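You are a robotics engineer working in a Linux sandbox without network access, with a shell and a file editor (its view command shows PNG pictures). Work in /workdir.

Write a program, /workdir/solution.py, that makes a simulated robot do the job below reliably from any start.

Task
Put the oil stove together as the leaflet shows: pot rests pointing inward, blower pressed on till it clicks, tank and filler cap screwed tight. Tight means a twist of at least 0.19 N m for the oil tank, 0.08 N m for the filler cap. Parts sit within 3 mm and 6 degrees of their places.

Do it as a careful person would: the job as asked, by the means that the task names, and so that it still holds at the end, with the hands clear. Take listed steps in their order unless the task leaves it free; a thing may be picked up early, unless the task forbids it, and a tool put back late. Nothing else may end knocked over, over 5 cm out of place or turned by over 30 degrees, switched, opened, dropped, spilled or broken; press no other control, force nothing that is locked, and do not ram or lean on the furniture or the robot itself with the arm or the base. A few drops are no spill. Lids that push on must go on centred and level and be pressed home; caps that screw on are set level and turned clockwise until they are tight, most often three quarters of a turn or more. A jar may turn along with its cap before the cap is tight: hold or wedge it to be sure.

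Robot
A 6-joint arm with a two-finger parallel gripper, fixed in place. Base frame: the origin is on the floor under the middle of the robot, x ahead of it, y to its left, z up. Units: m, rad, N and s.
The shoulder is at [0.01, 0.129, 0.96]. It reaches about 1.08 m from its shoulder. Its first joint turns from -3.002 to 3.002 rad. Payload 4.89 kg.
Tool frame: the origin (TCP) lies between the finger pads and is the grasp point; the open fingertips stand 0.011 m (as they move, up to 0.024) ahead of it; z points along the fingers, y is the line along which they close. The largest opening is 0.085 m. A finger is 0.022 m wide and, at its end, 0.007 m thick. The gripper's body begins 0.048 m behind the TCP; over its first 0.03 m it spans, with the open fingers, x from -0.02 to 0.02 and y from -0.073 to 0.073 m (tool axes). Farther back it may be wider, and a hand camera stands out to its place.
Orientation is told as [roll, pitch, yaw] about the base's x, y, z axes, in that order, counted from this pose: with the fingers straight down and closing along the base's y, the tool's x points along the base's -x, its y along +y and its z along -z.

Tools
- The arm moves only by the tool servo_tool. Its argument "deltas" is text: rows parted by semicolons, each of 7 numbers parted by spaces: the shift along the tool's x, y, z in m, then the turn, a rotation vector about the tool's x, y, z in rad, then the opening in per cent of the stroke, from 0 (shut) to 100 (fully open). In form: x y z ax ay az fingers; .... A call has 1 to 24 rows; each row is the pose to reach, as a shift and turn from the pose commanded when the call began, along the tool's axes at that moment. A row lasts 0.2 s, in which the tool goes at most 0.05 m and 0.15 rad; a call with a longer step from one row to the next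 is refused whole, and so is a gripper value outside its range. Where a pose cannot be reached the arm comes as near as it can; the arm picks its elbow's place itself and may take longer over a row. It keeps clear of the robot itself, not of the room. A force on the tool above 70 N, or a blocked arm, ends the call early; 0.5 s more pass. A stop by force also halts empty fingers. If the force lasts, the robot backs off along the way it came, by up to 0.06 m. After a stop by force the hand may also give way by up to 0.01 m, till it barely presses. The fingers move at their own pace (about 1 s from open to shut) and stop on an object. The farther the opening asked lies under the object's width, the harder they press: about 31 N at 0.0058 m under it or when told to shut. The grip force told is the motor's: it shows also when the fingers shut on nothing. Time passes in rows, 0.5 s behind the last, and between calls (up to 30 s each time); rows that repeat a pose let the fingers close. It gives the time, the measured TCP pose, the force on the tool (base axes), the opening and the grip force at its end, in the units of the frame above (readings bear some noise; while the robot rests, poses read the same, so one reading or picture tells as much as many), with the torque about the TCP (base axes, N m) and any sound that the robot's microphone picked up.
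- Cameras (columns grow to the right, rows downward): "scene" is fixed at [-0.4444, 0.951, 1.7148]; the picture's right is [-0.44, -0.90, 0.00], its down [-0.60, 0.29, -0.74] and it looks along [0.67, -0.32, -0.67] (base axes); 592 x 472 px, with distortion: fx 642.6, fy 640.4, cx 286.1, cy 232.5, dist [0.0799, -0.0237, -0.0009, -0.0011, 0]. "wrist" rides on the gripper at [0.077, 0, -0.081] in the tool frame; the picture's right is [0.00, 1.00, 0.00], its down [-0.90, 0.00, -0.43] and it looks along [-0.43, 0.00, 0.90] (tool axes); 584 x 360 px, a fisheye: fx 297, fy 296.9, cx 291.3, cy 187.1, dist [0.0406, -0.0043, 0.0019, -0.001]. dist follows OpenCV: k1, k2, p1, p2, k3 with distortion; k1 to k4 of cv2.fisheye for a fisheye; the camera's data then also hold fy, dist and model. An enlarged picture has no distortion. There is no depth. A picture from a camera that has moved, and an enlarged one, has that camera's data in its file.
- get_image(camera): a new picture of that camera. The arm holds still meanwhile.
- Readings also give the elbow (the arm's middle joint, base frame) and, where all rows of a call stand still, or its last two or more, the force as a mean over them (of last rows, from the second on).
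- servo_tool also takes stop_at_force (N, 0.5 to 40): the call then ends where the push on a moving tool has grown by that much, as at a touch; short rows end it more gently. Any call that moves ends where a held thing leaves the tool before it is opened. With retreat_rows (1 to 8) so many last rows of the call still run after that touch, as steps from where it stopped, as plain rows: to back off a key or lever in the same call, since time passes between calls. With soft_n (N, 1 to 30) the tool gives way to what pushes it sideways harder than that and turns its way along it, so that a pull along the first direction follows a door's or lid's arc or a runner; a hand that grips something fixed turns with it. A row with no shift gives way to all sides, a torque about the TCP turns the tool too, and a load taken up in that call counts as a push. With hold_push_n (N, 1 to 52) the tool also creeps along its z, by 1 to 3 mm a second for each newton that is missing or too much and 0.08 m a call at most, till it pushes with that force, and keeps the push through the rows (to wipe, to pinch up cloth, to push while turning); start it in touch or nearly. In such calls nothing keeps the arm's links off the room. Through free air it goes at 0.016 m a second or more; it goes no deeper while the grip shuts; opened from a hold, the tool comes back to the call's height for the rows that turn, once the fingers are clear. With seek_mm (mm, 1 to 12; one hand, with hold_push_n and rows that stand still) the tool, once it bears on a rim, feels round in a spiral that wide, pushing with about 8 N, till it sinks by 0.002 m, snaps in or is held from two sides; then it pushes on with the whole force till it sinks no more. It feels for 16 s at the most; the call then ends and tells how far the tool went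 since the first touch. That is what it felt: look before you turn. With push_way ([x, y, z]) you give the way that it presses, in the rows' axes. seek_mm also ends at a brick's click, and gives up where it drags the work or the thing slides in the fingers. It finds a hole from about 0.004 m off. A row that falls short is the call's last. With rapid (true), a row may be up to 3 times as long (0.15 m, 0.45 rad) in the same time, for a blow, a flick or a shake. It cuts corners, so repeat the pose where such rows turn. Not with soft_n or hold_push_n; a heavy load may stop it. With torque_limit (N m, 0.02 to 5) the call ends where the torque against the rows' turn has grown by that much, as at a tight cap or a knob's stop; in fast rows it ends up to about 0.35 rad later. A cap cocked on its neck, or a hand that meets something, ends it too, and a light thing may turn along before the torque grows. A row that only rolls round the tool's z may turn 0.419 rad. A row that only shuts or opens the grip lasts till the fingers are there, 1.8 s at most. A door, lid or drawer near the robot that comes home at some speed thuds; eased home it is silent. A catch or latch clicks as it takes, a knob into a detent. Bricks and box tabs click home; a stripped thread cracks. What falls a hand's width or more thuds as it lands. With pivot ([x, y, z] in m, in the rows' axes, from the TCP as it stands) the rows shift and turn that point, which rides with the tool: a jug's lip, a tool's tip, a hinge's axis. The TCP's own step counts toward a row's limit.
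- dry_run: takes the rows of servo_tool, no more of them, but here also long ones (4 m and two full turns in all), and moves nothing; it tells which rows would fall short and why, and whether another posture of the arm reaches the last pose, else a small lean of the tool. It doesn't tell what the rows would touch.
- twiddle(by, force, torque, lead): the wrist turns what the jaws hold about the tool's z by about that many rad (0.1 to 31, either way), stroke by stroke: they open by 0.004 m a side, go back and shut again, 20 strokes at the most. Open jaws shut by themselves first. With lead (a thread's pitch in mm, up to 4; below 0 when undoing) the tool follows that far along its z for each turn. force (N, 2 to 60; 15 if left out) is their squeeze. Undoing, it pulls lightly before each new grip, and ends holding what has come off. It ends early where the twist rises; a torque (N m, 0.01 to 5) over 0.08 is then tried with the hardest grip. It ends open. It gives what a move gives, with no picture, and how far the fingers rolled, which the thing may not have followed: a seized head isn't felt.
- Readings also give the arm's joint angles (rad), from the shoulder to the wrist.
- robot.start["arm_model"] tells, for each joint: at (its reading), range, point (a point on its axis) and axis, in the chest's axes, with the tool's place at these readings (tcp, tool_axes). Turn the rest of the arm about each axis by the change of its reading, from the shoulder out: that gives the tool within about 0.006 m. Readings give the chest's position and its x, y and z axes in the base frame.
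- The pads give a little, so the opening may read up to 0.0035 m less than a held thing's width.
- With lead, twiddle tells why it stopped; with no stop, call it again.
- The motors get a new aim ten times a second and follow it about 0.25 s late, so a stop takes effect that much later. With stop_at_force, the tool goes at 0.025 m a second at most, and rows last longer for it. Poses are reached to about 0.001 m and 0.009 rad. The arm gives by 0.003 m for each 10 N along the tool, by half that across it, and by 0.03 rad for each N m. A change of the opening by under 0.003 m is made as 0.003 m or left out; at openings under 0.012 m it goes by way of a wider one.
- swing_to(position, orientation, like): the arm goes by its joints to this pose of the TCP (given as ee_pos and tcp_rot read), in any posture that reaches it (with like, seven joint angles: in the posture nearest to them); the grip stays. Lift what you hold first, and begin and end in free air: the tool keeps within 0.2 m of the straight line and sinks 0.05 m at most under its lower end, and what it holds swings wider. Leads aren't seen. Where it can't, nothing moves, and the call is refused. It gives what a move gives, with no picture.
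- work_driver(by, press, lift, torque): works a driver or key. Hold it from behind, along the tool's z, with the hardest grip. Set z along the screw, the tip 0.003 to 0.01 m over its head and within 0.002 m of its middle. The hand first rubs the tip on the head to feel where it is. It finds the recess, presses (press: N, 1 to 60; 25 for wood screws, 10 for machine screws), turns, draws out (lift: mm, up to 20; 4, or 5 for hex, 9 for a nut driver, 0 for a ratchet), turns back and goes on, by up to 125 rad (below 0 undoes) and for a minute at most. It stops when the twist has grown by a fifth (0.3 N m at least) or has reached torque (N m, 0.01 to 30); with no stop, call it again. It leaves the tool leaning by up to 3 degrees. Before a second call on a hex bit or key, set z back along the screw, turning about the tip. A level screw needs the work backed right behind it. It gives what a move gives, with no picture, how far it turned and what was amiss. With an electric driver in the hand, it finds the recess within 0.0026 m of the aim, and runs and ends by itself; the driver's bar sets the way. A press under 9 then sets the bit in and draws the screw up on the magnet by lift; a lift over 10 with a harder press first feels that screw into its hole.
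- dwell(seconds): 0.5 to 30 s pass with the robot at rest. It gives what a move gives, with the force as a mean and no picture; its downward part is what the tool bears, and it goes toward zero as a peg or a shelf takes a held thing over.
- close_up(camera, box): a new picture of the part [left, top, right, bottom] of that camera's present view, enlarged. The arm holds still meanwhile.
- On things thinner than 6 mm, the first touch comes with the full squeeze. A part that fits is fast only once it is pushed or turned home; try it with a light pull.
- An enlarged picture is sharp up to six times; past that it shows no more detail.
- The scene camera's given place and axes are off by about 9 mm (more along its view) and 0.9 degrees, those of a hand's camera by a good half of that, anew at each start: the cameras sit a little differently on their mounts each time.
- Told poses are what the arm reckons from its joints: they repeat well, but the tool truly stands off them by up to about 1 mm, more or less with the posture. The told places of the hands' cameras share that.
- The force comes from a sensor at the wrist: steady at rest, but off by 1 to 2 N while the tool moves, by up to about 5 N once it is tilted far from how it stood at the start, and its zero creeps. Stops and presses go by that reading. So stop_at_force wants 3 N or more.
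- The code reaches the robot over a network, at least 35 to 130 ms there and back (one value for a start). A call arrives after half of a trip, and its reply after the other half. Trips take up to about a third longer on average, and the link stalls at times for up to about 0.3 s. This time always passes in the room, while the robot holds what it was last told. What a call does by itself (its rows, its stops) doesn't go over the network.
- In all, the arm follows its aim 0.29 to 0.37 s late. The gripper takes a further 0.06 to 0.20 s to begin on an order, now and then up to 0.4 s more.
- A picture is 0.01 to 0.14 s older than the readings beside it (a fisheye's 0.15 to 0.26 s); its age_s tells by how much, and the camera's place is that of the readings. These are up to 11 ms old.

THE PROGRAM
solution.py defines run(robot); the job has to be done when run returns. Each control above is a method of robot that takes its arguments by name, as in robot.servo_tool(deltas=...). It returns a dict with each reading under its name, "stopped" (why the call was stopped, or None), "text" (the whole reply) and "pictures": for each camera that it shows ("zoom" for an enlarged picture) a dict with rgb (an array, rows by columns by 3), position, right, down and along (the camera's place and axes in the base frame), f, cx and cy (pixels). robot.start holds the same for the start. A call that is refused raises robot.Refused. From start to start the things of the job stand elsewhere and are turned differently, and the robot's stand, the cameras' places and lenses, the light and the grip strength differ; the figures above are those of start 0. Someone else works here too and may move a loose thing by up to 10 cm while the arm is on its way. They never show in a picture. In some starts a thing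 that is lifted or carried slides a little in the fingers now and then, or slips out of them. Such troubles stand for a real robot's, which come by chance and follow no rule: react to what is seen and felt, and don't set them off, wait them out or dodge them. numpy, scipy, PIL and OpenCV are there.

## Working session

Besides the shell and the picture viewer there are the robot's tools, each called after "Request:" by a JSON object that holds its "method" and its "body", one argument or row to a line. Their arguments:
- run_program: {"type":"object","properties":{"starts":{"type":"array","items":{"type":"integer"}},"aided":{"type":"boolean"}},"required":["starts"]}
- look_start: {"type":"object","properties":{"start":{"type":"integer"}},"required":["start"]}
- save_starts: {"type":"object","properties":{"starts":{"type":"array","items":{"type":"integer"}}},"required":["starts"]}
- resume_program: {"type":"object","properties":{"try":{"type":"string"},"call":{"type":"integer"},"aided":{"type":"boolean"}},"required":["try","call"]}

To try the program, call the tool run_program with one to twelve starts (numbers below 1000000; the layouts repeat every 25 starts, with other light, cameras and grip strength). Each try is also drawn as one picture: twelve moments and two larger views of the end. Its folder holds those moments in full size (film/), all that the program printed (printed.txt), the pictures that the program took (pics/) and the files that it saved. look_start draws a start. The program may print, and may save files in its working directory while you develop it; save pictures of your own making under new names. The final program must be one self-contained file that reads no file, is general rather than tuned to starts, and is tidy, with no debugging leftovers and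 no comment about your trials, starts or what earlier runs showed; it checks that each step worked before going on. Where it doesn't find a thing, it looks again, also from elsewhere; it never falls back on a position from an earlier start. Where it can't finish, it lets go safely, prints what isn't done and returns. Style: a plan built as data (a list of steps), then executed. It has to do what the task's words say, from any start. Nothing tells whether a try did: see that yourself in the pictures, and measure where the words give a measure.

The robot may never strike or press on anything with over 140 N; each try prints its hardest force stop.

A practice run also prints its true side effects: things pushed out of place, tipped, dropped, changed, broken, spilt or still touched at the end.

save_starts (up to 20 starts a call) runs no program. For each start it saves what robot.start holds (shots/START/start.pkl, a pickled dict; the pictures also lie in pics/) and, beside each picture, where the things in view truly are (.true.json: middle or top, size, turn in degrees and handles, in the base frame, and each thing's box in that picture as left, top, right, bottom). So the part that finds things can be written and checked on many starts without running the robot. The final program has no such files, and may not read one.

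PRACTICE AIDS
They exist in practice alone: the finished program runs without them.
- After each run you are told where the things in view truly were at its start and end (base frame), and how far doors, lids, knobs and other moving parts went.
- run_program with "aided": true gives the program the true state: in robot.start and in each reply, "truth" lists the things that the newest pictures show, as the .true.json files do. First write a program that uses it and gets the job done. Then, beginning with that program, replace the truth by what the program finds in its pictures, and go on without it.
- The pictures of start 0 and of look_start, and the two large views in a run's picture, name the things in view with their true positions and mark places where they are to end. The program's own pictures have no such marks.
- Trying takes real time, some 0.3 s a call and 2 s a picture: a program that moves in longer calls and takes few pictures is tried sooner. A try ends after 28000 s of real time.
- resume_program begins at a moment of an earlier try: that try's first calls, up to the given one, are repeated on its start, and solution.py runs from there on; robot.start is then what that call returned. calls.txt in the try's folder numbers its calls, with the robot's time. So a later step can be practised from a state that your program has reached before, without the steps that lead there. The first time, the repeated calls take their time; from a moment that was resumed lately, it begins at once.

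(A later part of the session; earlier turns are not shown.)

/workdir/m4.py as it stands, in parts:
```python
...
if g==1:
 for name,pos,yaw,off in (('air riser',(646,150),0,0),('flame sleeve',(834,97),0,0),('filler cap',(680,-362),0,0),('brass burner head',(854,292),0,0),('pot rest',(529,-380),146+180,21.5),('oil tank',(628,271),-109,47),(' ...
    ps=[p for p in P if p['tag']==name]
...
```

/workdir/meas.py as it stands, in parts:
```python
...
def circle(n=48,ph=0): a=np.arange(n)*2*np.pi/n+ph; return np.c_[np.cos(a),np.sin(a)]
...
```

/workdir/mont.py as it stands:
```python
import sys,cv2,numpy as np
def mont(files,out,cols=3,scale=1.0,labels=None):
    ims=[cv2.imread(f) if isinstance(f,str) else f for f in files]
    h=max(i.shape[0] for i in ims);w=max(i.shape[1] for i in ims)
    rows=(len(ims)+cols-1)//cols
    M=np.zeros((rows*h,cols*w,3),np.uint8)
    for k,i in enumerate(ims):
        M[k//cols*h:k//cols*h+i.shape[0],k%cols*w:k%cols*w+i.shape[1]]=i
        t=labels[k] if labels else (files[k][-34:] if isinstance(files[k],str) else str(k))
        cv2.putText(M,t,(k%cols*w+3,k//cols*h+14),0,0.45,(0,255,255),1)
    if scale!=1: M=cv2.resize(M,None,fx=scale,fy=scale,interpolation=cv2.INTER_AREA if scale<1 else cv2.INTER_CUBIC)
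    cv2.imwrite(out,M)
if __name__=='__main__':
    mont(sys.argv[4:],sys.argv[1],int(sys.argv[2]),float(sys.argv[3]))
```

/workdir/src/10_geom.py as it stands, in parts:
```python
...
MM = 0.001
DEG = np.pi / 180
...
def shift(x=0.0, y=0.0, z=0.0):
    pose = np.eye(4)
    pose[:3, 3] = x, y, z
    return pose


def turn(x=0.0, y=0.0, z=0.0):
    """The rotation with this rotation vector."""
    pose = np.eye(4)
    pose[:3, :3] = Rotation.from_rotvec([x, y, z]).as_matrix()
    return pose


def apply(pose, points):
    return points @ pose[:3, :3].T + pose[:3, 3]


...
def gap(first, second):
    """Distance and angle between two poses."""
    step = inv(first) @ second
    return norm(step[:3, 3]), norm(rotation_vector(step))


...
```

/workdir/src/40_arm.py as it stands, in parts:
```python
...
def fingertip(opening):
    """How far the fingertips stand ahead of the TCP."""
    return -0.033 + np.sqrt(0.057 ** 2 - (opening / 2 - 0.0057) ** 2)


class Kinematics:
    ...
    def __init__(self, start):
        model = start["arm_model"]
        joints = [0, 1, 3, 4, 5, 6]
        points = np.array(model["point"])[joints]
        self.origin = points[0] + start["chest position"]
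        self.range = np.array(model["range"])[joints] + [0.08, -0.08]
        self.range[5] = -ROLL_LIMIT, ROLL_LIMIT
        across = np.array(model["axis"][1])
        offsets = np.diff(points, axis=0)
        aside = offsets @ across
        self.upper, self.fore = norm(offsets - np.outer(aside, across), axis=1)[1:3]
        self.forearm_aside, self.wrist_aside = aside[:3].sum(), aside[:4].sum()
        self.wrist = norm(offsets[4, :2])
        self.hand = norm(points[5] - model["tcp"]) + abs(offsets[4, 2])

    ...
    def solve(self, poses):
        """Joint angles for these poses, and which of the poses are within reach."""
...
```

View /workdir/v/a.png

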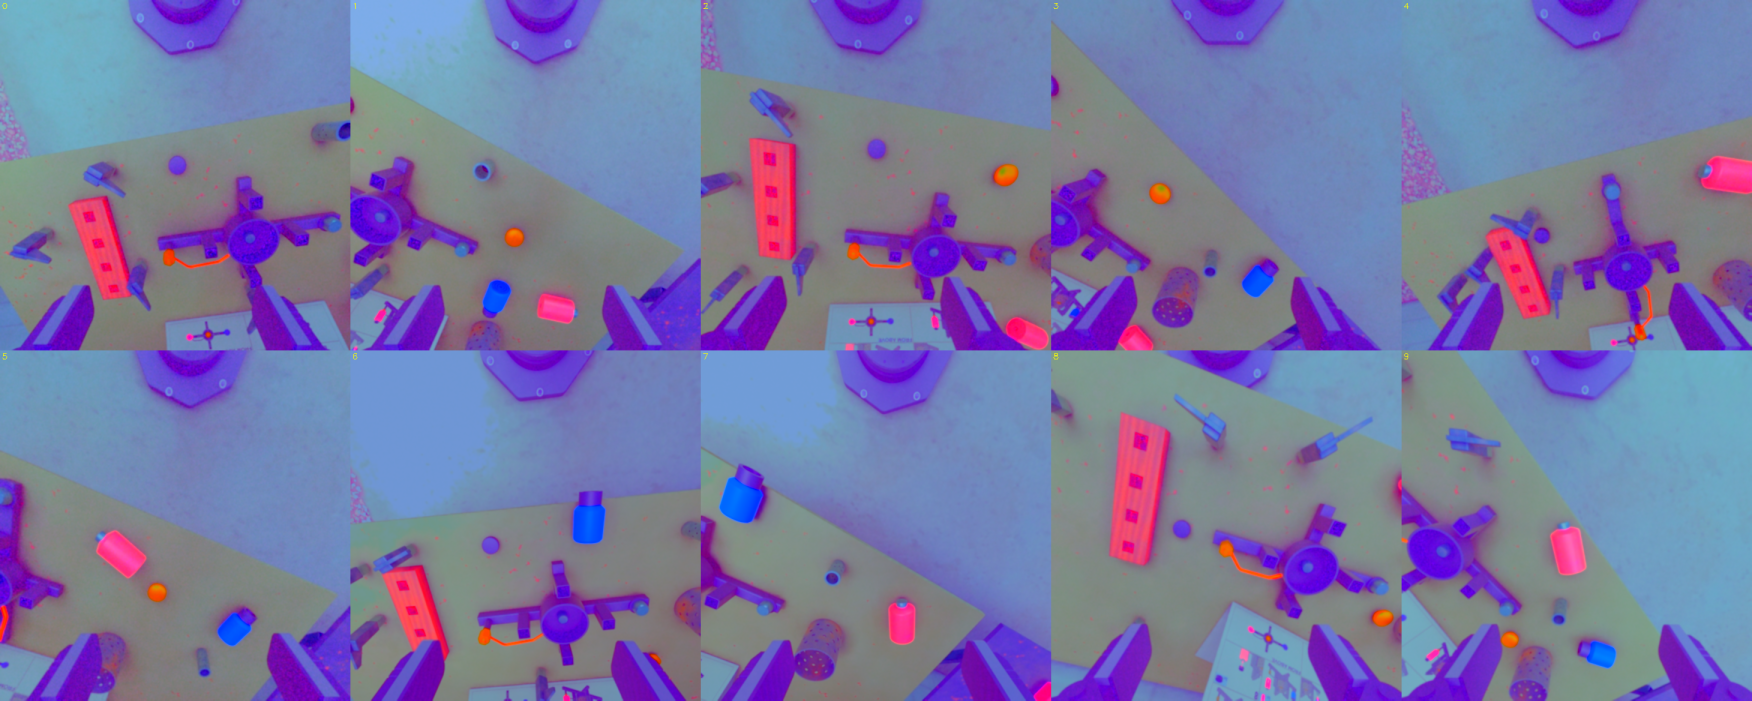

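```bash
cd /workdir; cat > src/20_shapes.py <<'E'

# -------------------------------------------------------------------------------------- shapes
# Shapes are drawn in mm, as stacks of rings.  A part's frame is at its foot with z up, as it
# sits on the finished stove.  The base's x points to the valve, a pot rest's x along its fin.

def outline(corners, phase=0.0):
    angles = phase + np.arange(corners) * 2 * np.pi / corners
    return np.c_[np.cos(angles), np.sin(angles)]


def square(half, rounding=0.0):
    corners = outline(4, np.pi / 4) * np.sqrt(2) * (half - rounding)
    if not rounding:
        return corners
    return np.repeat(corners, 3, axis=0) + rounding * outline(8)[[0, 1, 2, 2, 3, 4, 4, 5, 6, 6, 7, 0]]


def loft(section, profile, place=np.eye(4)):
    """The solid swept by a section as it is scaled and raised by the profile's (scale, z)."""
    return apply(place, np.array([np.c_[section * scale, np.full(len(section), z)] for scale, z in profile]))


def lathe(profile, x=0.0):
    return loft(outline(40) * 1.002, profile, shift(x))


def prism(section, low, high, place=np.eye(4)):
    middle = np.mean(section, axis=0)
    return loft(section - middle, [(0, low), (1, low), (1, high), (0, high)], place @ shift(*middle))


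def plate(corners, half_thickness):
    """A flat piece with these (x, z) corners."""
    return prism(np.array(corners, float), -half_thickness, half_thickness, turn(x=90 * DEG))


def pipe(start, end, radius):
    way = np.subtract(end, start)
    place = shift(*start) @ turn(z=np.arctan2(way[1], way[0])) @ turn(y=np.arccos(way[2] / norm(way)))
    return prism(outline(8) * radius, 0, norm(way), place)


def thinned(points, spacing):
    """Indices of one point from each cube of this size."""
    return np.unique(np.floor(points / spacing), axis=0, return_index=True)[1]


class Shape:
    """Faces, edge samples and surface points of a rigid thing made of (paint, solid) pieces.

    Pieces without paint only count as obstacles.
    """

    def __init__(self, *pieces):
        self.solids = [solid * MM for paint, solid in pieces if paint]
        faces, edges, skin, paints = [], [], [], []
        for paint, solid in pieces:
            rings, onward = solid * MM, np.roll(solid * MM, -1, axis=1)
            quads = np.stack([rings[:-1], onward[:-1], onward[1:], rings[1:]], axis=2)
            normals = np.cross(quads[:, :, 2] - quads[:, :, 0], quads[:, :, 3] - quads[:, :, 1])
            normals /= norm(normals, axis=2, keepdims=True)
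            skin.append(np.vstack([self.cover(quad) for quad in quads.reshape(-1, 4, 3)]))
            paints += [paint] * len(skin[-1])
            if paint:
                faces.append(np.concatenate([quads, normals[:, :, None]], axis=2).reshape(-1, 5, 3))
                for ends, axis in ((rings[1:], 1), (onward[:-1], 0)):
                    edge = np.stack([rings[:-1], ends, normals, np.roll(normals, 1, axis)], axis=2)
                    edges.append(edge.reshape(-1, 4, 3))
        faces, edges, skin = np.vstack(faces), np.vstack(edges), np.vstack(skin)
        self.quads, self.normals = faces[:, :4], faces[:, 4]
        keep = thinned(skin, 3.5 * MM)
        self.skin, self.paints = skin[keep], np.array(paints)[keep]
        self.corners = np.vstack([solid.reshape(-1, 3) for solid in self.solids])
        self.centre = (self.corners.min(axis=0) + self.corners.max(axis=0)) / 2
        self.radius = norm(self.corners - self.centre, axis=1).max()

        lengths, bends = norm(edges[:, 1] - edges[:, 0], axis=1), np.sum(edges[:, 2] * edges[:, 3], axis=1)
        counts = np.where((lengths > 1e-6) & (bends < 0.9999), np.ceil(lengths / (self.radius / 50)), 0).astype(int)
        edges = np.repeat(edges, counts, axis=0)
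        parts = np.concatenate([(np.arange(count) + 0.5) / count for count in counts if count])
        self.edge_ways = edges[:, 1] - edges[:, 0]
        self.edge_points = edges[:, 0] + parts[:, None] * self.edge_ways
        self.edge_sides = edges[:, 2:]
        self.edge_sharp = np.repeat(bends < 0.64, counts)

    @staticmethod
    def cover(quad):
        a, b, c, d = quad
        across = np.linspace(0, 1, int(max(norm(b - a), norm(c - d)) / (3 * MM)) + 2)[:, None, None]
        along = np.linspace(0, 1, int(norm(d - a) / (3 * MM)) + 2)[None, :, None]
        return ((a + (b - a) * across) * (1 - along) + (d + (c - d) * across) * along).reshape(-1, 3)

    def contours(self, eye):
        """Indices of the edge samples that are outlines or creases as seen from the eye."""
        facing = np.einsum("nij,nj->ni", self.edge_sides, eye - self.edge_points) > 0
        return np.flatnonzero((facing[:, 0] != facing[:, 1]) | (self.edge_sharp & facing[:, 0]))

    def hides(self, eye, points):
        """Which of the points this shape hides from the eye."""
        rays = points - eye
        lengths = norm(rays, axis=1)
        near = norm(np.cross(rays, self.centre - eye), axis=1) < self.radius * lengths
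        hidden = np.zeros(len(points), bool)
        if near.any():
            depths = np.sum((self.quads[:, 0] - eye) * self.normals, axis=1)
            quads, normals, rays = self.quads[depths < 0] - eye, self.normals[depths < 0], rays[near]
            hit = depths[depths < 0] / np.minimum(rays @ normals.T, -1e-12) < 1 - 1.5 * MM / lengths[near, None]
            for corner in range(4):
                hit &= rays @ np.cross(quads[:, corner - 1], quads[:, corner]).T <= 1e-15
            hidden[near] = hit.any(axis=1)
        return hidden


def base_shape():
    socket = [(0, 25), (1, 25), (1, 85), (0.85, 85), (0.85, 26), (0, 26)]
    feed = [(165, 10, 80), (120, 45, 66), (60, 45, 57), (35, 35, 50)]
    return Shape(
        ("grey", prism(square(12.5, 2), -190, 190, shift(z=12.5) @ turn(y=90 * DEG))),
        ("grey", prism(square(12.5, 2), -115, 115, shift(z=12.5) @ turn(x=90 * DEG))),
        ("grey", lathe([(0, 25), (50, 25), (50, 70), (45.6, 70), (45.6, 30), (11, 30), (11, 47), (9.1, 50), (0, 50)])),
        *[("grey", loft(square(12.3, 1.5), socket, shift(*84 * way))) for way in outline(4)],
        ("grey", lathe([(0, 25), (19, 25), (19, 29), (14, 29), (14, 46.3), (12, 50), (0, 50)], -165)),
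        ("grey", lathe([(0, 25), (8, 25), (8, 68), (0, 68)], 165)),
        ("brass", prism(outline(6, 30 * DEG) * 12, 68, 93, shift(165))),
        ("brass", lathe([(0, 93), (3.9, 93), (3.9, 101), (0, 101)], 165)),
        *[("", pipe(start, end, 4)) for start, end in zip(feed, feed[1:])])


def tube_shape(inner, outer, height):
    return Shape(("grey", lathe([(inner, 0), (outer, 0), (outer, height), (inner, height), (inner, 0)])))


SHAPES = {
    "base": base_shape(),
    "leaflet": Shape(("paper", plate([(0, 0), (3, 0), (136, 265), (133, 266)], 210)),
                     ("", plate([(0, 0), (170, 0), (133, 260), (130, 260)], 200))),
    "block": Shape(("wood", prism(square(1) * [120, 35], 0, 36))),
    "sleeve": tube_shape(42.3, 44.7, 108),
    "tank": Shape(("red", lathe([(0, 0), (28, 0), (28, 75.4), (12.8, 83), (0, 83)])),
                  ("grey", lathe([(0, 83), (11.8, 83), (11.8, 93.6), (0, 93.6)]))),
    "blower": Shape(("grey", lathe([(14.5, 0), (20, 0), (20, 23), (14.5, 23), (14.5, 0)])),
                    ("blue", lathe([(0, 23), (20, 23), (27, 30), (27, 81.5), (25.5, 84), (0, 84)]))),
    "head": Shape(("brass", lathe([(0, 0), (9.6, 0), (10.6, 1.5), (10.6, 13.7), (19.9, 13.7), (19.9, 22.9),
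                                   (13.9, 26), (7, 26.8), (0, 27)]))),
    "pot rest": Shape(("grey", prism(square(9.75), 0, 31.7)),
                      ("grey", loft(square(12.4, 2), [(0, 31.7), (1, 31.7), (1, 100.5), (0.9, 102), (0, 102)])),
                      ("grey", plate([(-12.3, 102), (12.4, 102), (12.4, 110), (-12.3, 110)], 2.9)),
                      ("grey", plate([(12.4, 76.4), (56, 98.2), (56, 110), (12.4, 110)], 2.9))),
    "riser": tube_shape(11.7, 15, 70),
    "cap": Shape(("grey", lathe([(0, 12), (12.5, 12), (12.5, 0), (16.9, 0), (16.9, 15), (0, 15)]))),
}
FIXTURES = ("base", "leaflet", "block")
BASE_FEET = 2 * MM

# The ways in which a thing can rest on the bench, as turns from upright.
UPRIGHT, LYING, INVERTED = np.eye(4), turn(y=90 * DEG), turn(y=180 * DEG)
RESTING = {
    "base": [UPRIGHT], "leaflet": [UPRIGHT], "block": [UPRIGHT],
    "sleeve": [UPRIGHT, LYING],
    "tank": [UPRIGHT, LYING],
    "blower": [UPRIGHT, LYING, INVERTED],
    "head": [UPRIGHT, turn(y=54 * DEG), LYING, INVERTED],
    "pot rest": [UPRIGHT, turn(x=90 * DEG), turn(x=-90 * DEG), turn(y=-90 * DEG)],
    "riser": [UPRIGHT, LYING],
    "cap": [UPRIGHT, LYING, INVERTED],
}


def is_round(name):
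    return name not in FIXTURES + ("pot rest",)


def stance(name, resting):
    """The pose of a thing that rests so on the plane z = 0, with its middle over the origin."""
    shape = SHAPES[name]
    x, y, _ = apply(resting, shape.centre)
    return shift(-x, -y, BASE_FEET * (name == "base") - apply(resting, shape.corners)[:, 2].min()) @ resting


def headings(name, resting, count):
    """The turns about the vertical that make a difference to a thing resting so."""
    if is_round(name) and abs(resting[2, 2]) > 0.99:
        return [0.0]
    return np.arange(count) * 2 * np.pi / count


@dataclass(eq=False)
class Thing:
    name: str
    pose: np.ndarray
    seat: np.ndarray = None  # once it is on the stove: its pose in the base's frame

    @property
    def shape(self):
        return SHAPES[self.name]

    @property
    def centre(self):
        return apply(self.pose, self.shape.centre)


def hand_spheres(opening):
    """The hand as spheres (x, y, z, radius) in the tool's frame: the fingers, and the rest."""
    half, tip = opening / 2 / MM, fingertip(opening) / MM

    def rod(start, end, count, xs, radius):
        return [(x, side * y, z, radius) for y, z in np.linspace(start, end, count) for x in xs for side in (1, -1)]

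    fingers = (rod((half + 3.6, tip - 3.5), (half + 3.6, tip - 34), 6, (-7.5, -2.5, 2.5, 7.5), 3.6)
               + rod((half + 9, tip - 12), (half + 9, tip - 36), 4, (-4.5, 4.5), 5.8)
               + rod((half + 7, tip - 45), (14, -77), 5, (-12, 0, 12), 7)
               + rod((half + 25, tip - 49), (55 + half / 4, -63 - half * 0.58), 5, (-7, 7), 8)
               + rod((11, -70), (22, -90), 2, (0,), 21))
    body = (rod((20, -118), (20, -118), 1, (-20, 20), 18) + rod((6, -97), (6, -112), 2, (-42,), 18)
            + [(81, 0, -102, 23), (55, 0, -116, 15), (0, 0, -140, 42), (0, 0, -172, 44), (0, 0, -205, 46)])
    return np.array(fingers) * MM, np.array(body) * MM

E
cat > src/30_vision.py <<'E'

# -------------------------------------------------------------------------------------- vision

def camera_pose(picture):
    pose = shift(*picture["position"])
    axes = np.c_[picture["right"], picture["down"], picture["along"]]
    pose[:3, :3] = Rotation.from_matrix(axes).as_matrix()
    return pose


class Mount:
    """How the hand's camera really sits, as a correction to the pose that the robot tells."""

    def __init__(self):
        self.correction = np.eye(4)


class View:
    """An enlarged, undistorted picture from the hand's camera."""

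    def __init__(self, picture, mount, tool, opening):
        self.rgb, self.mount, self.tool = picture["rgb"], mount, tool
        self.told, self.focal = camera_pose(picture), picture["f"]
        self.middle = np.array([picture["cx"], picture["cy"]]) - 0.5
        self.fingers = hand_spheres(opening)[0]
        self.light = cv2.GaussianBlur((self.rgb.astype(np.float32) / 255) ** 2.2, (0, 0), 0.7)

    @property
    def pose(self):
        return self.told @ self.mount.correction

    def project(self, points):
        local = apply(inv(self.pose), points)
        return self.focal * local[..., :2] / np.maximum(local[..., 2:], 1e-3) + self.middle

    def clear(self):
        """The pixels that the fingers leave free."""
        mask = np.ones(self.rgb.shape[:2], np.uint8)
        centres = apply(self.tool, self.fingers[:, :3])
        depths = apply(inv(self.pose), centres)[:, 2]
        for pixel, depth, radius in zip(self.project(centres), depths, self.fingers[:, 3]):
            if depth > 0.04:
                cv2.circle(mask, tuple(pixel.astype(int)), int(self.focal * (1.15 * radius + 4 * MM) / depth), 0, -1)
        return mask

    def shows(self, points, blockers):
        """Which points are in the picture, and hidden neither by the fingers nor by a blocker."""
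        pixels, eye = self.project(points), self.pose[:3, 3]
        shown = ((pixels > 6) & (pixels < np.array(self.rgb.shape[1::-1]) - 7)).all(axis=1)
        lengths = norm(points - eye, axis=1, keepdims=True)
        spheres = apply(self.tool, self.fingers[:, :3]) - eye
        along = (points - eye) / lengths @ spheres.T
        grazing = np.sum(spheres ** 2, axis=1) - along ** 2 < (self.fingers[:, 3] + 2 * MM) ** 2
        shown &= ~(grazing & (along < lengths + 8 * MM)).any(axis=1)
        for blocker in blockers:
            back = inv(blocker.pose)
            shown[shown] = ~blocker.shape.hides(apply(back, eye), apply(back, points[shown]))
        return shown

    def edges_across(self, pixels, normals, reach):
        """Strength (0 to 1) and exact offset of the edges met along each normal, pixel by pixel."""
        offsets = np.arange(-reach - 2, reach + 3)
        lines = pixels[:, None] + normals[:, None] * offsets[:, None]
        tangents = normals[:, None, ::-1] * [1, -1]
        strips = [cv2.remap(self.light, (lines + side * tangents).astype(np.float32), None, cv2.INTER_LINEAR,
                            borderMode=cv2.BORDER_REPLICATE) for side in (-2, 0, 2)]
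        mean = sum(strips) / 3
        steps = mean[:, 2:] - mean[:, :-2]
        scale = 116 / (mean[:, 1:-1] + 0.002) ** 0.55
        across = norm(steps * scale, axis=2)[:, 1:-1]
        aslant = norm((strips[2] - strips[0])[:, 1:-1] * scale, axis=2)[:, 1:-1]
        slope = norm(steps, axis=2)
        before, here, after = slope[:, :-2], slope[:, 1:-1], slope[:, 2:]
        contrast = np.maximum(across - 0.7 * aslant - 2.5, 0)
        strength = ((here >= before) & (here > after)) * contrast / (contrast + 7)
        nudge = np.clip(0.5 * (before - after) / np.minimum(before - 2 * here + after, -1e-9), -0.5, 0.5)
        return strength, offsets[2:-2] + nudge


class Tracing:
    """A thing's visible contour in one view, and how it would move with the thing or the camera."""

    def __init__(self, thing, view, others, budget):
        shape = thing.shape
        chosen = shape.contours(apply(inv(thing.pose), view.pose[:3, 3]))
        chosen = chosen[::len(chosen) // (2 * budget) + 1]
        chosen = chosen[view.shows(apply(thing.pose, shape.edge_points[chosen]), [thing, *others])]
        self.thing, self.view = thing, view
        self.points, self.ways = shape.edge_points[chosen], shape.edge_ways[chosen]

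    def update(self, frame):
        """Projects the contour; the rates are pixels along the normal per unit of each freedom."""
        view, pose = self.view, self.thing.pose
        points = apply(pose, self.points)
        self.pixels = view.project(points)
        tangents = view.project(apply(pose, self.points + 0.01 * self.ways)) - self.pixels
        self.normals = tangents[:, ::-1] * [1, -1] / (norm(tangents, axis=1, keepdims=True) + 1e-12)
        local = apply(inv(view.pose), points)
        pull = np.c_[view.focal * self.normals, -np.sum(self.normals * (self.pixels - view.middle), axis=1)]
        pull /= local[:, 2:]
        self.camera_rates = -np.c_[pull, np.cross(local, pull)]
        pull = pull @ view.pose[:3, :3].T @ frame[:3, :3]
        self.rates = np.c_[pull, np.cross(apply(inv(frame), points), pull)]
        self.per_mm = view.focal * MM / np.median(local[:, 2])

    def match(self, window):
        """Offset to the likeliest edge within about the window (pixels), and its weight."""
        strength, offsets = self.view.edges_across(self.pixels, self.normals, int(2 * window) + 1)
        rows, best = np.arange(len(offsets)), np.argmax(strength * np.exp(-0.5 * (offsets / window) ** 2), axis=1)
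        return offsets[rows, best], strength[rows, best]


def best_guess(tracings, spread):
    """Searches the whole spread for the shift and turn that puts the contours on edges."""
    rates = np.vstack([tracing.rates for tracing in tracings]) * spread
    scatter = np.sqrt(np.mean(np.sum(rates ** 2, axis=1)))
    reach = int(np.clip(3 * scatter, 4, 110))
    strength = np.vstack([t.view.edges_across(t.pixels, t.normals, reach)[0] for t in tracings])
    pick = slice(None, None, len(rates) // 450 + 1)
    rates, strength = rates[pick], np.pad(strength[pick], ((0, 0), (1, 1)))
    rows, dice = np.arange(len(rates)), np.random.default_rng(0)
    leaders = np.zeros((1, 6))
    for width in (1.0, 0.4, 0.18, 0.08):
        blur = max(0.8, 0.15 * scatter * width)
        soft = cv2.GaussianBlur(maximum_filter(strength, (1, 2 * int(blur) + 1)), (2 * int(3 * blur) + 1, 1), blur)
        guesses = np.vstack([leaders, leaders[dice.integers(len(leaders), size=2500)]
                             + 1.2 * width * dice.normal(size=(2500, 6))])
        columns = np.clip(np.rint(guesses @ rates.T).astype(int) + reach + 1, 0, 2 * reach + 2)
        merit = soft[rows, columns].mean(axis=1) - 0.002 * np.sum(guesses ** 2, axis=1)
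        leaders = guesses[np.argsort(-merit)[:int(40 * width) + 2]]
    return leaders[0] * spread


def fit(thing, views, others, spread, frame=None, camera_spread=None):
    """Moves a thing onto its edges in the views; returns the share of its contour that was found.

    The spread is how far it may be off along and about the frame's axes (by default the room's
    axes, at its middle).  With a camera spread, the camera's mount is corrected as well.
    """
    frame = shift(*thing.centre) if frame is None else frame
    spread = np.r_[spread, np.full(6, 1e-9) if camera_spread is None else camera_spread]
    total, budget = np.zeros(12), 500 // min(len(views), 4)

    def trace():
        tracings = [Tracing(thing, view, others, budget) for view in views]
        return [tracing for tracing in tracings if len(tracing.points) >= 12]

    def move(step):
        thing.pose = frame @ shift(*step[:3]) @ turn(*step[3:6]) @ inv(frame) @ thing.pose
        views[0].mount.correction = views[0].mount.correction @ shift(*step[6:9]) @ turn(*step[9:])
        total[:] += step

    tracings = trace()
    if not tracings:
        return 0.0
    for tracing in tracings:
        tracing.update(frame)
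    move(np.r_[best_guess(tracings, spread[:6]), np.zeros(6)])
    tracings = trace()
    if not tracings:
        return 0.0
    for width in (2, 1.5, 1, 0.7, 0.5, 0.4) if camera_spread is None else (5, 5, 4, 3, 3, 2, 2, 1.5, 1, 1, 0.7, 0.7):
        rates, offsets, weights, windows = [], [], [], []
        for tracing in tracings:
            tracing.update(frame)
            window = max(width * tracing.per_mm, 1 + width / 2)
            offset, strength = tracing.match(window)
            rates.append(np.c_[tracing.rates, tracing.camera_rates] * spread)
            offsets.append(offset)
            weights.append(strength * 30 / max(len(offset), 60) / max(0.1 * tracing.per_mm, 0.3) ** 2)
            windows.append(np.full(len(offset), window))
        rates, offsets, weights, windows = map(np.concatenate, (rates, offsets, weights, windows))
        step = np.zeros(12)
        for _ in range(5):
            robust = rates.T * weights / (1 + (2 * (offsets - rates @ step) / windows) ** 2) ** 2
            step = np.linalg.solve(robust @ rates + np.eye(12), robust @ offsets - total / spread)
        move(step * spread)
    found = (weights > 0) * np.minimum(1, 2 * np.concatenate([t.match(2.0)[1] for t in tracings]))
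    return float(np.mean(found * (abs(offsets - rates @ step) < 1.2 * windows)))


def paint_maps(view, bench_tint):
    """For each paint, how much each pixel looks like it; colours count relative to the bench's."""
    red, blue, bright = np.moveaxis(tints(view) - bench_tint, 2, 0)

    def above(value, level, softness):
        return np.clip(0.5 + (value - level) / softness, 0, 1)

    bench = above(red, -0.027, 0.025) * above(-red, -0.11, 0.05) * above(-abs(blue), -0.06, 0.04)
    bench = bench * above(bright, -0.5, 0.25)
    neutral = above(-red, -0.06, 0.05) * above(red, -0.2, 0.1) * above(-abs(blue - 0.07), -0.2, 0.1) * (1 - bench)
    return {"bench": bench, "grey": neutral, "paper": neutral * above(bright, -0.2, 0.3),
            "red": above(red, 0.38, 0.1) * above(blue, -0.25, 0.1),
            "blue": above(blue, 0.33, 0.1), "brass": above(-blue, 0.3, 0.2) * above(-red, -0.4, 0.1),
            "wood": above(-abs(red - 0.2), -0.12, 0.05) * above(-abs(blue), -0.2, 0.1)}


def tints(view):
    logs = np.log(cv2.GaussianBlur(view.rgb.astype(np.float32), (0, 0), 1) + 8)
    return np.dstack([logs[..., 0] - logs[..., 1], logs[..., 2] - logs[..., 1], logs[..., 1]])


def bench_tint(view):
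    """The commonest yellowish tint of a picture, or None if it shows little of the bench."""
    pixels = tints(view)[::3, ::3].reshape(-1, 3)
    chosen = (abs(pixels[:, 0]) < 0.14) & (pixels[:, 1] < -0.085) & (pixels[:, 1] > -0.45) & (pixels[:, 2] > 4.2)
    return np.median(pixels[chosen], axis=0) if chosen.mean() > 0.08 else None


class Carving:
    """The room just over the bench as cells, carved away wherever a view sees bench behind them."""

    CELL, LAYER, LAYERS = 4 * MM, 8 * MM, 14

    def __init__(self, views, low, high, bench_z):
        self.low, self.bench_z = np.array(low), bench_z
        size = tuple(np.ceil((np.array(high) - low) / self.CELL).astype(int))
        cells = (self.LAYERS, size[1], size[0])
        seen, bench = np.zeros(cells, np.float32), np.zeros(cells, np.float32)
        paints = {}
        for view in views:
            tint = bench_tint(view)
            if tint is None:
                continue
            clear = view.clear().astype(np.float32)
            maps = {name: (value * clear).astype(np.float32) for name, value in paint_maps(view, tint).items()}
            lens = np.array([[view.focal, 0, view.middle[0]], [0, view.focal, view.middle[1]], [0, 0, 1]])
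            for layer in range(self.LAYERS):
                plane = inv(view.pose) @ shift(*low, bench_z + (layer + 0.5) * self.LAYER)
                plane = plane[:3, [0, 1, 3]] * [self.CELL, self.CELL, 1]
                ahead = np.add.outer(plane[2, 1] * np.arange(size[1]), plane[2, 0] * np.arange(size[0])) > -plane[2, 2]

                def spread(image):
                    return ahead * cv2.warpPerspective(image, lens @ plane, size,
                                                       flags=cv2.INTER_LINEAR | cv2.WARP_INVERSE_MAP)

                seen[layer] += spread(clear)
                bench[layer] = np.maximum(bench[layer], spread(maps["bench"]))
                for name in maps.keys() - {"bench"}:
                    paints.setdefault(name, np.zeros(cells, np.float32))[layer] += spread(maps[name])
        self.solid = 1 - bench
        self.filled = {name: self.solid * np.sqrt(paint / np.maximum(seen, 1.5)) for name, paint in paints.items()}

    def index(self, points):
        """Layer, row and column of the cells at these offsets from the grid's corner."""
        layers = np.clip(points[:, 2] // self.LAYER, 0, self.LAYERS - 1)
        return np.c_[layers, np.rint(points[:, 1::-1] / self.CELL)].astype(int)

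    def explain(self, thing):
        """Takes a known thing out, so that nothing else is found in its place."""
        mask = np.zeros(self.solid.shape[1:], np.uint8)
        for solid in thing.shape.solids:
            corners = (apply(thing.pose, solid.reshape(-1, 3))[:, :2] - self.low) / self.CELL
            cv2.fillConvexPoly(mask, cv2.convexHull(np.rint(corners).astype(np.int32)), 1)
        top = int((apply(thing.pose, thing.shape.corners)[:, 2].max() - self.bench_z) / self.LAYER) + 1
        for filled in self.filled.values():
            filled[:top, mask > 0] = 0
        self.solid[:top, cv2.dilate(mask, np.ones((3, 3), np.uint8)) > 0] *= 0.4

    def candidates(self, name, resting, count):
        """The likeliest poses of a thing that rests so, each with its merit."""
        shape, rest, dice = SHAPES[name], stance(name, resting), np.random.default_rng(0)
        skin = apply(rest, shape.skin)
        usable = np.flatnonzero((shape.paints != "") & (skin[:, 2] < self.LAYERS * self.LAYER))
        inner = dice.choice(usable, 110)
        ring = skin[dice.choice(usable, 3000)] + np.c_[dice.normal(0, 0.012, (3000, 2)), np.zeros(3000)]
        solids = [cv2.convexHull(apply(rest, s.reshape(-1, 3))[:, :2].astype(np.float32)) for s in shape.solids]
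        outside = np.array([min(-cv2.pointPolygonTest(s, tuple(p[:2]), True) for s in solids) for p in ring])
        ring = ring[(outside > 6 * MM) & (outside < 16 * MM)][:70]
        terms = [(self.filled[paint], 1 / len(inner)) for paint in shape.paints[inner]]
        terms += [(self.solid, -0.8 / len(ring))] * len(ring)
        height, width = self.solid.shape[1:]
        best, best_yaw = np.full((height, width), -9, np.float32), np.zeros((height, width))
        for yaw in headings(name, resting, 72 if name in FIXTURES else 24):
            merit = np.zeros((height, width), np.float32)
            cells = self.index(apply(turn(z=yaw), np.vstack([skin[inner], ring])))
            for (volume, weight), (layer, row, column) in zip(terms, cells):
                merit[max(-row, 0):height - max(row, 0), max(-column, 0):width - max(column, 0)] += weight * volume[
                    layer, max(row, 0):height + min(row, 0), max(column, 0):width + min(column, 0)]
            best_yaw[merit > best] = yaw
            best = np.maximum(best, merit)
        rows, columns = np.nonzero((best == maximum_filter(best, 7)) & (best > 0.08))
        found = []
        for row, column in sorted(zip(rows, columns), key=lambda cell: -best[cell])[:count]:
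            place = shift(*self.low + self.CELL * np.array([column, row]), self.bench_z)
            found.append((float(best[row, column]), place @ turn(z=best_yaw[row, column]) @ rest))
        return found

E
cat > load.py <<'E'
import glob,pickle,time
for f in sorted(glob.glob('/workdir/src/*.py')): exec(compile(open(f).read(),f,'exec'))
np.set_printoptions(precision=4,suppress=True,linewidth=200)
from mont import mont
NAMES={'stove base':'base','air riser':'riser','brass burner head':'head','flame sleeve':'sleeve','pot rest':'pot rest','battery blower':'blower','oil tank':'tank','filler cap':'cap','pot rest block':'block'}
def true_things(tr):
    out=[]
    for t in tr:
        n=NAMES[t['name']];yaw=t['yaw']*DEG+np.pi*(n=='pot rest')
        out.append(Thing(n,shift(*t['centre'][:2],0.74)@turn(z=yaw)@stance(n,LYING if t['tilt']>45 else UPRIGHT)))
    return out
def draw(view,things,others=None):
    im=view.rgb[...,::-1].copy()
    for t in things:
        tr=Tracing(t,view,[o for o in (others or things) if o is not t],400)
        if len(tr.points)<3: continue
        tr.update(np.eye(4));off,st=tr.match(2.)
        for p,o,s in zip(tr.pixels,off,st): cv2.circle(im,tuple(np.round(p*16).astype(int)),14,(0,255,0) if abs(o)<1.5 and s>.2 else (0,0,255),-1,cv2.LINE_AA,4)
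    return im
E
cat > t.py <<'E'
import time;t0=time.time()
from load import *
import sys
print('load',time.time()-t0)
for f in sorted(glob.glob('runs/*/survey.pkl'))[int(sys.argv[1])::2]:
    D=pickle.load(open(f,'rb'));m=Mount();V=[View(p,m,p['tool'],0.085) for p in D['pics']];TT=true_things(D['start']['truth'])
    xy=np.array([v.tool[:2,3] for v in V]);lo,hi=xy.min(0)-0.38,xy.max(0)+0.38
    t0=time.time();C=Carving(V,lo,hi,0.74);t1=time.time()
    c=C.candidates('base',UPRIGHT,3);t2=time.time()
    b=Thing('base',c[0][1]);e0=gap(b.pose,TT[0].pose)
    s=fit(b,V,[],[.006,.006,.004,1e-4,1e-4,.04]);t3=time.time();e1=gap(b.pose,TT[0].pose)
    s2=fit(b,V,[],[.006,.006,.004,1e-4,1e-4,.04],camera_spread=[.004]*3+[.008]*3);t4=time.time()
    print(f[5:17],'%.1f %.1f %.1f %.1f'%(t1-t0,t2-t1,t3-t2,t4-t3),[round(x[0],2) for x in c],np.array(e0),'%.2f %.2f'%(s,s2),np.array(e1),(b.pose-TT[0].pose)[:3,3])
    pickle.dump((m.correction,b.pose),open(f.replace('survey','cal'),'wb'))
E
export OMP_NUM_THREADS=1; python3 t.py 0 > o1.txt 2>&1 & python3 t.py 1 > o2.txt 2>&1; wait; cat o1.txt o2.txt
```

```text
load 1.2458598613739014
008_start0/s 3.0 1.8 0.2 0.2 [0.76, 0.4, 0.4] [0.0044 0.    ] 0.66 0.75 [0.0047 0.0066] [-0.      0.      0.0018]
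008_start18/ 2.7 1.8 0.1 0.2 [0.65, 0.39, 0.38] [0.0133 0.0175] 0.56 0.69 [0.0101 0.0043] [-0.0005 -0.001   0.0069]
009_start10/ 2.8 2.3 0.1 0.3 [0.67, 0.44, 0.43] [0.0061 3.1241] 0.51 0.61 [0.006  3.1317] [-0.0013  0.0008  0.0022]
009_start22/ 2.6 1.7 0.2 0.2 [0.68, 0.4, 0.38] [0.011  3.1416] 0.46 0.63 [0.0119 3.1361] [-0.0004  0.0014 -0.002 ]
load 1.2829782962799072
008_start12/ 2.7 1.7 0.1 0.2 [0.69, 0.4, 0.38] [0.0055 3.1067] 0.57 0.62 [0.0056 3.1398] [ 0.0005 -0.0013  0.0022]
008_start21/ 2.5 1.9 0.1 0.2 [0.69, 0.39, 0.37] [0.0063 0.0349] 0.67 0.80 [0.0085 0.0106] [-0.0005 -0.0009  0.0028]
009_start14/ 3.0 2.1 0.2 0.2 [0.74, 0.41, 0.4] [0.0031 3.1241] 0.59 0.66 [0.0058 3.1341] [ 0.0028 -0.0007  0.0058]
009_start7/s 2.5 1.9 0.2 0.2 [0.72, 0.37, 0.36] [0.0079 0.0175] 0.61 0.75 [0.0099 0.0134] [-0.001  -0.0003  0.0019]
```

```bash
cd /workdir; cat >> src/30_vision.py <<'E'

def on_bench(reach, name=None, height=0.7 * MM):
    """The spread of a thing that rests on the bench within about this reach of where it is thought."""
    return np.array([reach, reach, height, 1e-3, 1e-3, min(0.15, 0.6 * reach / SHAPES[name].radius)])


def overlap(first, second):
    """Whether two things would run into each other."""
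    if norm(first.centre - second.centre) > first.shape.radius + second.shape.radius:
        return False
    distances = cKDTree(apply(first.pose, first.shape.skin)).query(apply(second.pose, second.shape.skin))[0]
    return np.mean(distances < 2.5 * MM) > 0.06


def search(name, count, carving, views, known, height=2 * MM):
    """Finds up to so many things of one kind that the known things do not account for."""
    rated = []
    for resting in RESTING[name]:
        for merit, pose in carving.candidates(name, resting, count + 1):
            middle = apply(pose, SHAPES[name].centre)
            nearest = sorted(views, key=lambda view: norm(view.project(middle) - 292))[:5]
            for flip in headings(name, resting, 2):
                thing = Thing(name, shift(*middle) @ turn(z=flip) @ shift(*-middle) @ pose)
                found = fit(thing, nearest, known, on_bench(5 * MM, name, height))
                rated.append((found, merit, thing))
    chosen = []
    for found, merit, thing in sorted(rated, key=lambda entry: -entry[0] - 0.5 * entry[1]):
        DBG.append((name, found, merit, thing))
        if len(chosen) < count and found > 0.35 and not any(overlap(other, thing) for other in known + chosen):
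            chosen.append(thing)
            carving.explain(thing)
    return chosen

E
cat > t.py <<'E'
from load import *
import sys
import load
DBG=[];load.DBG=DBG
ims=[]
for f in sorted(glob.glob('runs/*/survey.pkl'))[int(sys.argv[1])::2]:
    D=pickle.load(open(f,'rb'));m=Mount();V=[View(p,m,p['tool'],0.085) for p in D['pics']];TT=true_things(D['start']['truth'])
    xy=np.array([v.tool[:2,3] for v in V]);lo,hi=xy.min(0)-0.38,xy.max(0)+0.38
    t0=time.time();C=Carving(V,lo,hi,0.74)
    b=search('base',1,C,V,[],4*MM)[0]
    fit(b,V,[],[.006,.006,.004,1e-4,1e-4,.04],camera_spread=[.004]*3+[.008]*3)
    C=Carving(V,lo,hi,b.pose[2,3]-2*MM);C.explain(b);K=[b]
    print(f[5:17],'base',np.array(gap(b.pose,TT[0].pose)))
    for n in list(SHAPES)[1:]:
        DBG.clear();cnt=4 if n=='pot rest' else 1
        r=search(n,cnt,C,V,K);K+=r
        def err(t):
            c=[x for x in TT if x.name==n]
            if not c: return '?'
            x=min(c,key=lambda x:norm(x.centre-t.centre));a=np.arccos(np.clip(x.pose[:3,2]@t.pose[:3,2],-1,1)) if is_round(n) else gap(x.pose,t.pose)[1]
            return '%.0f/%.0f'%(norm((x.centre-t.centre)[:2])*1000,a/DEG)
        rest=[d for d in DBG if d[3] not in r and err(d[3]).split('/')[0] not in '0 1 2 3'.split()][:1]
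        print('  ',n,' '.join('[%.2f %.2f %s]'%(d[1],d[2],err(d[3])) for d in DBG if d[3] in r),'|',' '.join('%.2f %.2f %s'%(d[1],d[2],err(d[3])) for d in rest),end=';')
    print('\n   %.0f s'%(time.time()-t0))
    ims.append(draw(V[4],K));ims.append(draw(V[2],K))
mont(ims,'v/a%s.png'%sys.argv[1],4,0.75)
E
export OMP_NUM_THREADS=1; python3 t.py 0 > o1.txt 2>&1 & python3 t.py 1 > o2.txt 2>&1; wait; cat o1.txt o2.txt
```

```text
008_start0/s base [0.0018 0.006 ]
   leaflet [0.44 0.72 ?] | 0.40 0.72 ?;   block [0.83 0.85 ?] | 0.83 0.85 ?;   sleeve [0.79 0.59 1/0] | 0.32 0.63 8/90;   tank [0.88 0.76 1/0] | 0.16 0.33 19/90;   blower [0.83 0.64 1/0] | 0.47 0.64 4/177;   head [0.78 0.80 0/0] | 0.54 0.94 4/54;   pot rest [0.80 0.65 0/1] [0.79 0.61 1/0] [0.56 0.61 44/180] | 0.30 0.61 25/1;   riser [0.83 0.64 1/0] | 0.34 0.65 512/90;   cap [0.95 0.83 1/0] | 0.34 0.77 351/90;
   27 s
008_start18/ base [0.0071 0.0011]
   leaflet [0.41 0.74 ?] | 0.40 0.74 ?;   block [0.85 0.79 ?] | 0.85 0.79 ?;   sleeve  | 0.13 0.55 530/90;   tank [0.74 0.77 1/0] | 0.69 0.77 17/180;   blower [0.84 0.79 2/1] | 0.47 0.79 4/179;   head [0.72 0.82 1/0] | 0.25 0.87 4/90;   pot rest [0.72 0.69 1/1] [0.76 0.61 1/1] [0.72 0.64 1/0] | 0.49 0.62 44/175;   riser [0.72 0.72 2/0] | 0.19 0.60 640/90;   cap [0.79 0.89 1/0] | 0.24 0.68 7/90;
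   30 s
009_start10/ base [0.0021 0.0016]
   leaflet [0.76 0.75 ?] | 0.49 0.71 ?;   block [0.93 0.87 2/0] | 0.09 0.28 107/94;   sleeve  | 0.00 0.54 377/90;   tank [0.80 0.71 1/0] | 0.67 0.71 17/180;   blower [0.85 0.70 1/0] | 0.22 0.23 22/90;   head [0.76 0.86 1/0] | 0.38 0.82 8/180;   pot rest [0.69 0.74 0/0] [0.47 0.51 312/96] [0.45 0.51 304/154] | 0.51 0.63 44/179;   riser [0.68 0.52 1/0] | 0.43 0.47 738/0;   cap [0.89 0.90 1/0] | 0.35 0.60 297/0;
   25 s
009_start22/ base [0.0011 0.0013]
   leaflet [0.52 0.71 ?] | 0.52 0.71 ?;   block [0.95 0.87 ?] | 0.95 0.87 ?;   sleeve [0.85 0.44 3/0] | 0.44 0.60 13/90;   tank [0.79 0.81 2/0] | 0.15 0.35 11/90;   blower [0.84 0.70 1/0] | 0.42 0.50 27/180;   head [0.81 0.78 1/0] | 0.50 0.91 5/54;   pot rest [0.83 0.70 1/0] [0.82 0.60 1/0] [0.71 0.61 2/0] [0.54 0.63 43/179] | 0.52 0.61 31/91;   riser [0.75 0.60 1/0] | 0.28 0.64 735/90;   cap [0.96 0.92 1/0] | 0.42 0.74 9/90;
   30 s
008_start12/ base [0.0029 0.0036]
   leaflet [0.68 0.74 ?] | 0.41 0.70 ?;   block [0.96 0.88 1/0] | 0.64 0.58 57/180;   sleeve [0.79 0.43 2/0] | 0.14 0.49 362/0;   tank [0.89 0.64 2/1] | 0.73 0.64 18/179;   blower [0.85 0.80 1/0] | 0.26 0.18 915/138;   head [0.85 0.81 1/0] | 0.50 0.95 4/54;   pot rest [0.82 0.67 1/0] | 0.51 0.61 30/87;   riser [0.72 0.53 1/0] | 0.25 0.65 1048/90;   cap [0.97 0.86 1/0] | 0.36 0.81 434/90;
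   27 s
008_start21/ base [0.0032 0.0037]
   leaflet [0.50 0.67 ?] | 0.47 0.67 ?;   block [0.96 0.87 ?] | 0.95 0.87 ?;   sleeve  | 0.10 0.54 932/90;   tank [0.80 0.81 0/0] | 0.74 0.81 18/180;   blower [0.87 0.64 1/0] | 0.38 0.64 6/179;   head [0.87 0.82 1/0] | 0.68 0.83 5/54;   pot rest [0.81 0.63 1/0] [0.79 0.64 2/0] | 0.53 0.62 32/90;   riser [0.86 0.48 2/0] | 0.31 0.66 958/90;   cap [0.96 0.85 1/0] | 0.40 0.83 361/90;
   28 s
009_start14/ base [0.0071 0.0098]
   leaflet [0.73 0.71 ?] | 0.56 0.67 ?;   block [0.97 0.89 3/0] | 0.12 0.29 102/100;   sleeve  | 0.10 0.47 1001/0;   tank [0.81 0.80 3/0] | 0.13 0.36 22/90;   blower [0.83 0.48 2/1] | 0.53 0.48 4/178;   head [0.82 0.80 3/0] | 0.32 0.95 4/54;   pot rest [0.75 0.68 2/0] | 0.23 0.68 6/180;   riser [0.70 0.55 3/0] | 0.17 0.65 254/90;   cap [0.83 0.85 3/0] | 0.20 0.71 544/90;
   28 s
009_start7/s base [0.0023 0.0108]
   leaflet [0.42 0.68 ?] | 0.27 0.68 ?;   block [0.94 0.89 1/0] | 0.59 0.60 60/0;   sleeve  | 0.28 0.55 935/90;   tank [0.86 0.78 2/0] | 0.25 0.33 22/90;   blower [0.82 0.82 2/0] | 0.21 0.42 18/90;   head [0.81 0.81 1/0] | 0.26 0.81 4/90;   pot rest [0.83 0.60 1/0] [0.56 0.62 43/173] [0.39 0.57 340/163] | 0.27 0.64 18/43;   riser [0.84 0.51 1/0] | 0.31 0.53 276/90;   cap [0.94 0.81 1/0] | 0.27 0.70 656/90;
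   28 s
```

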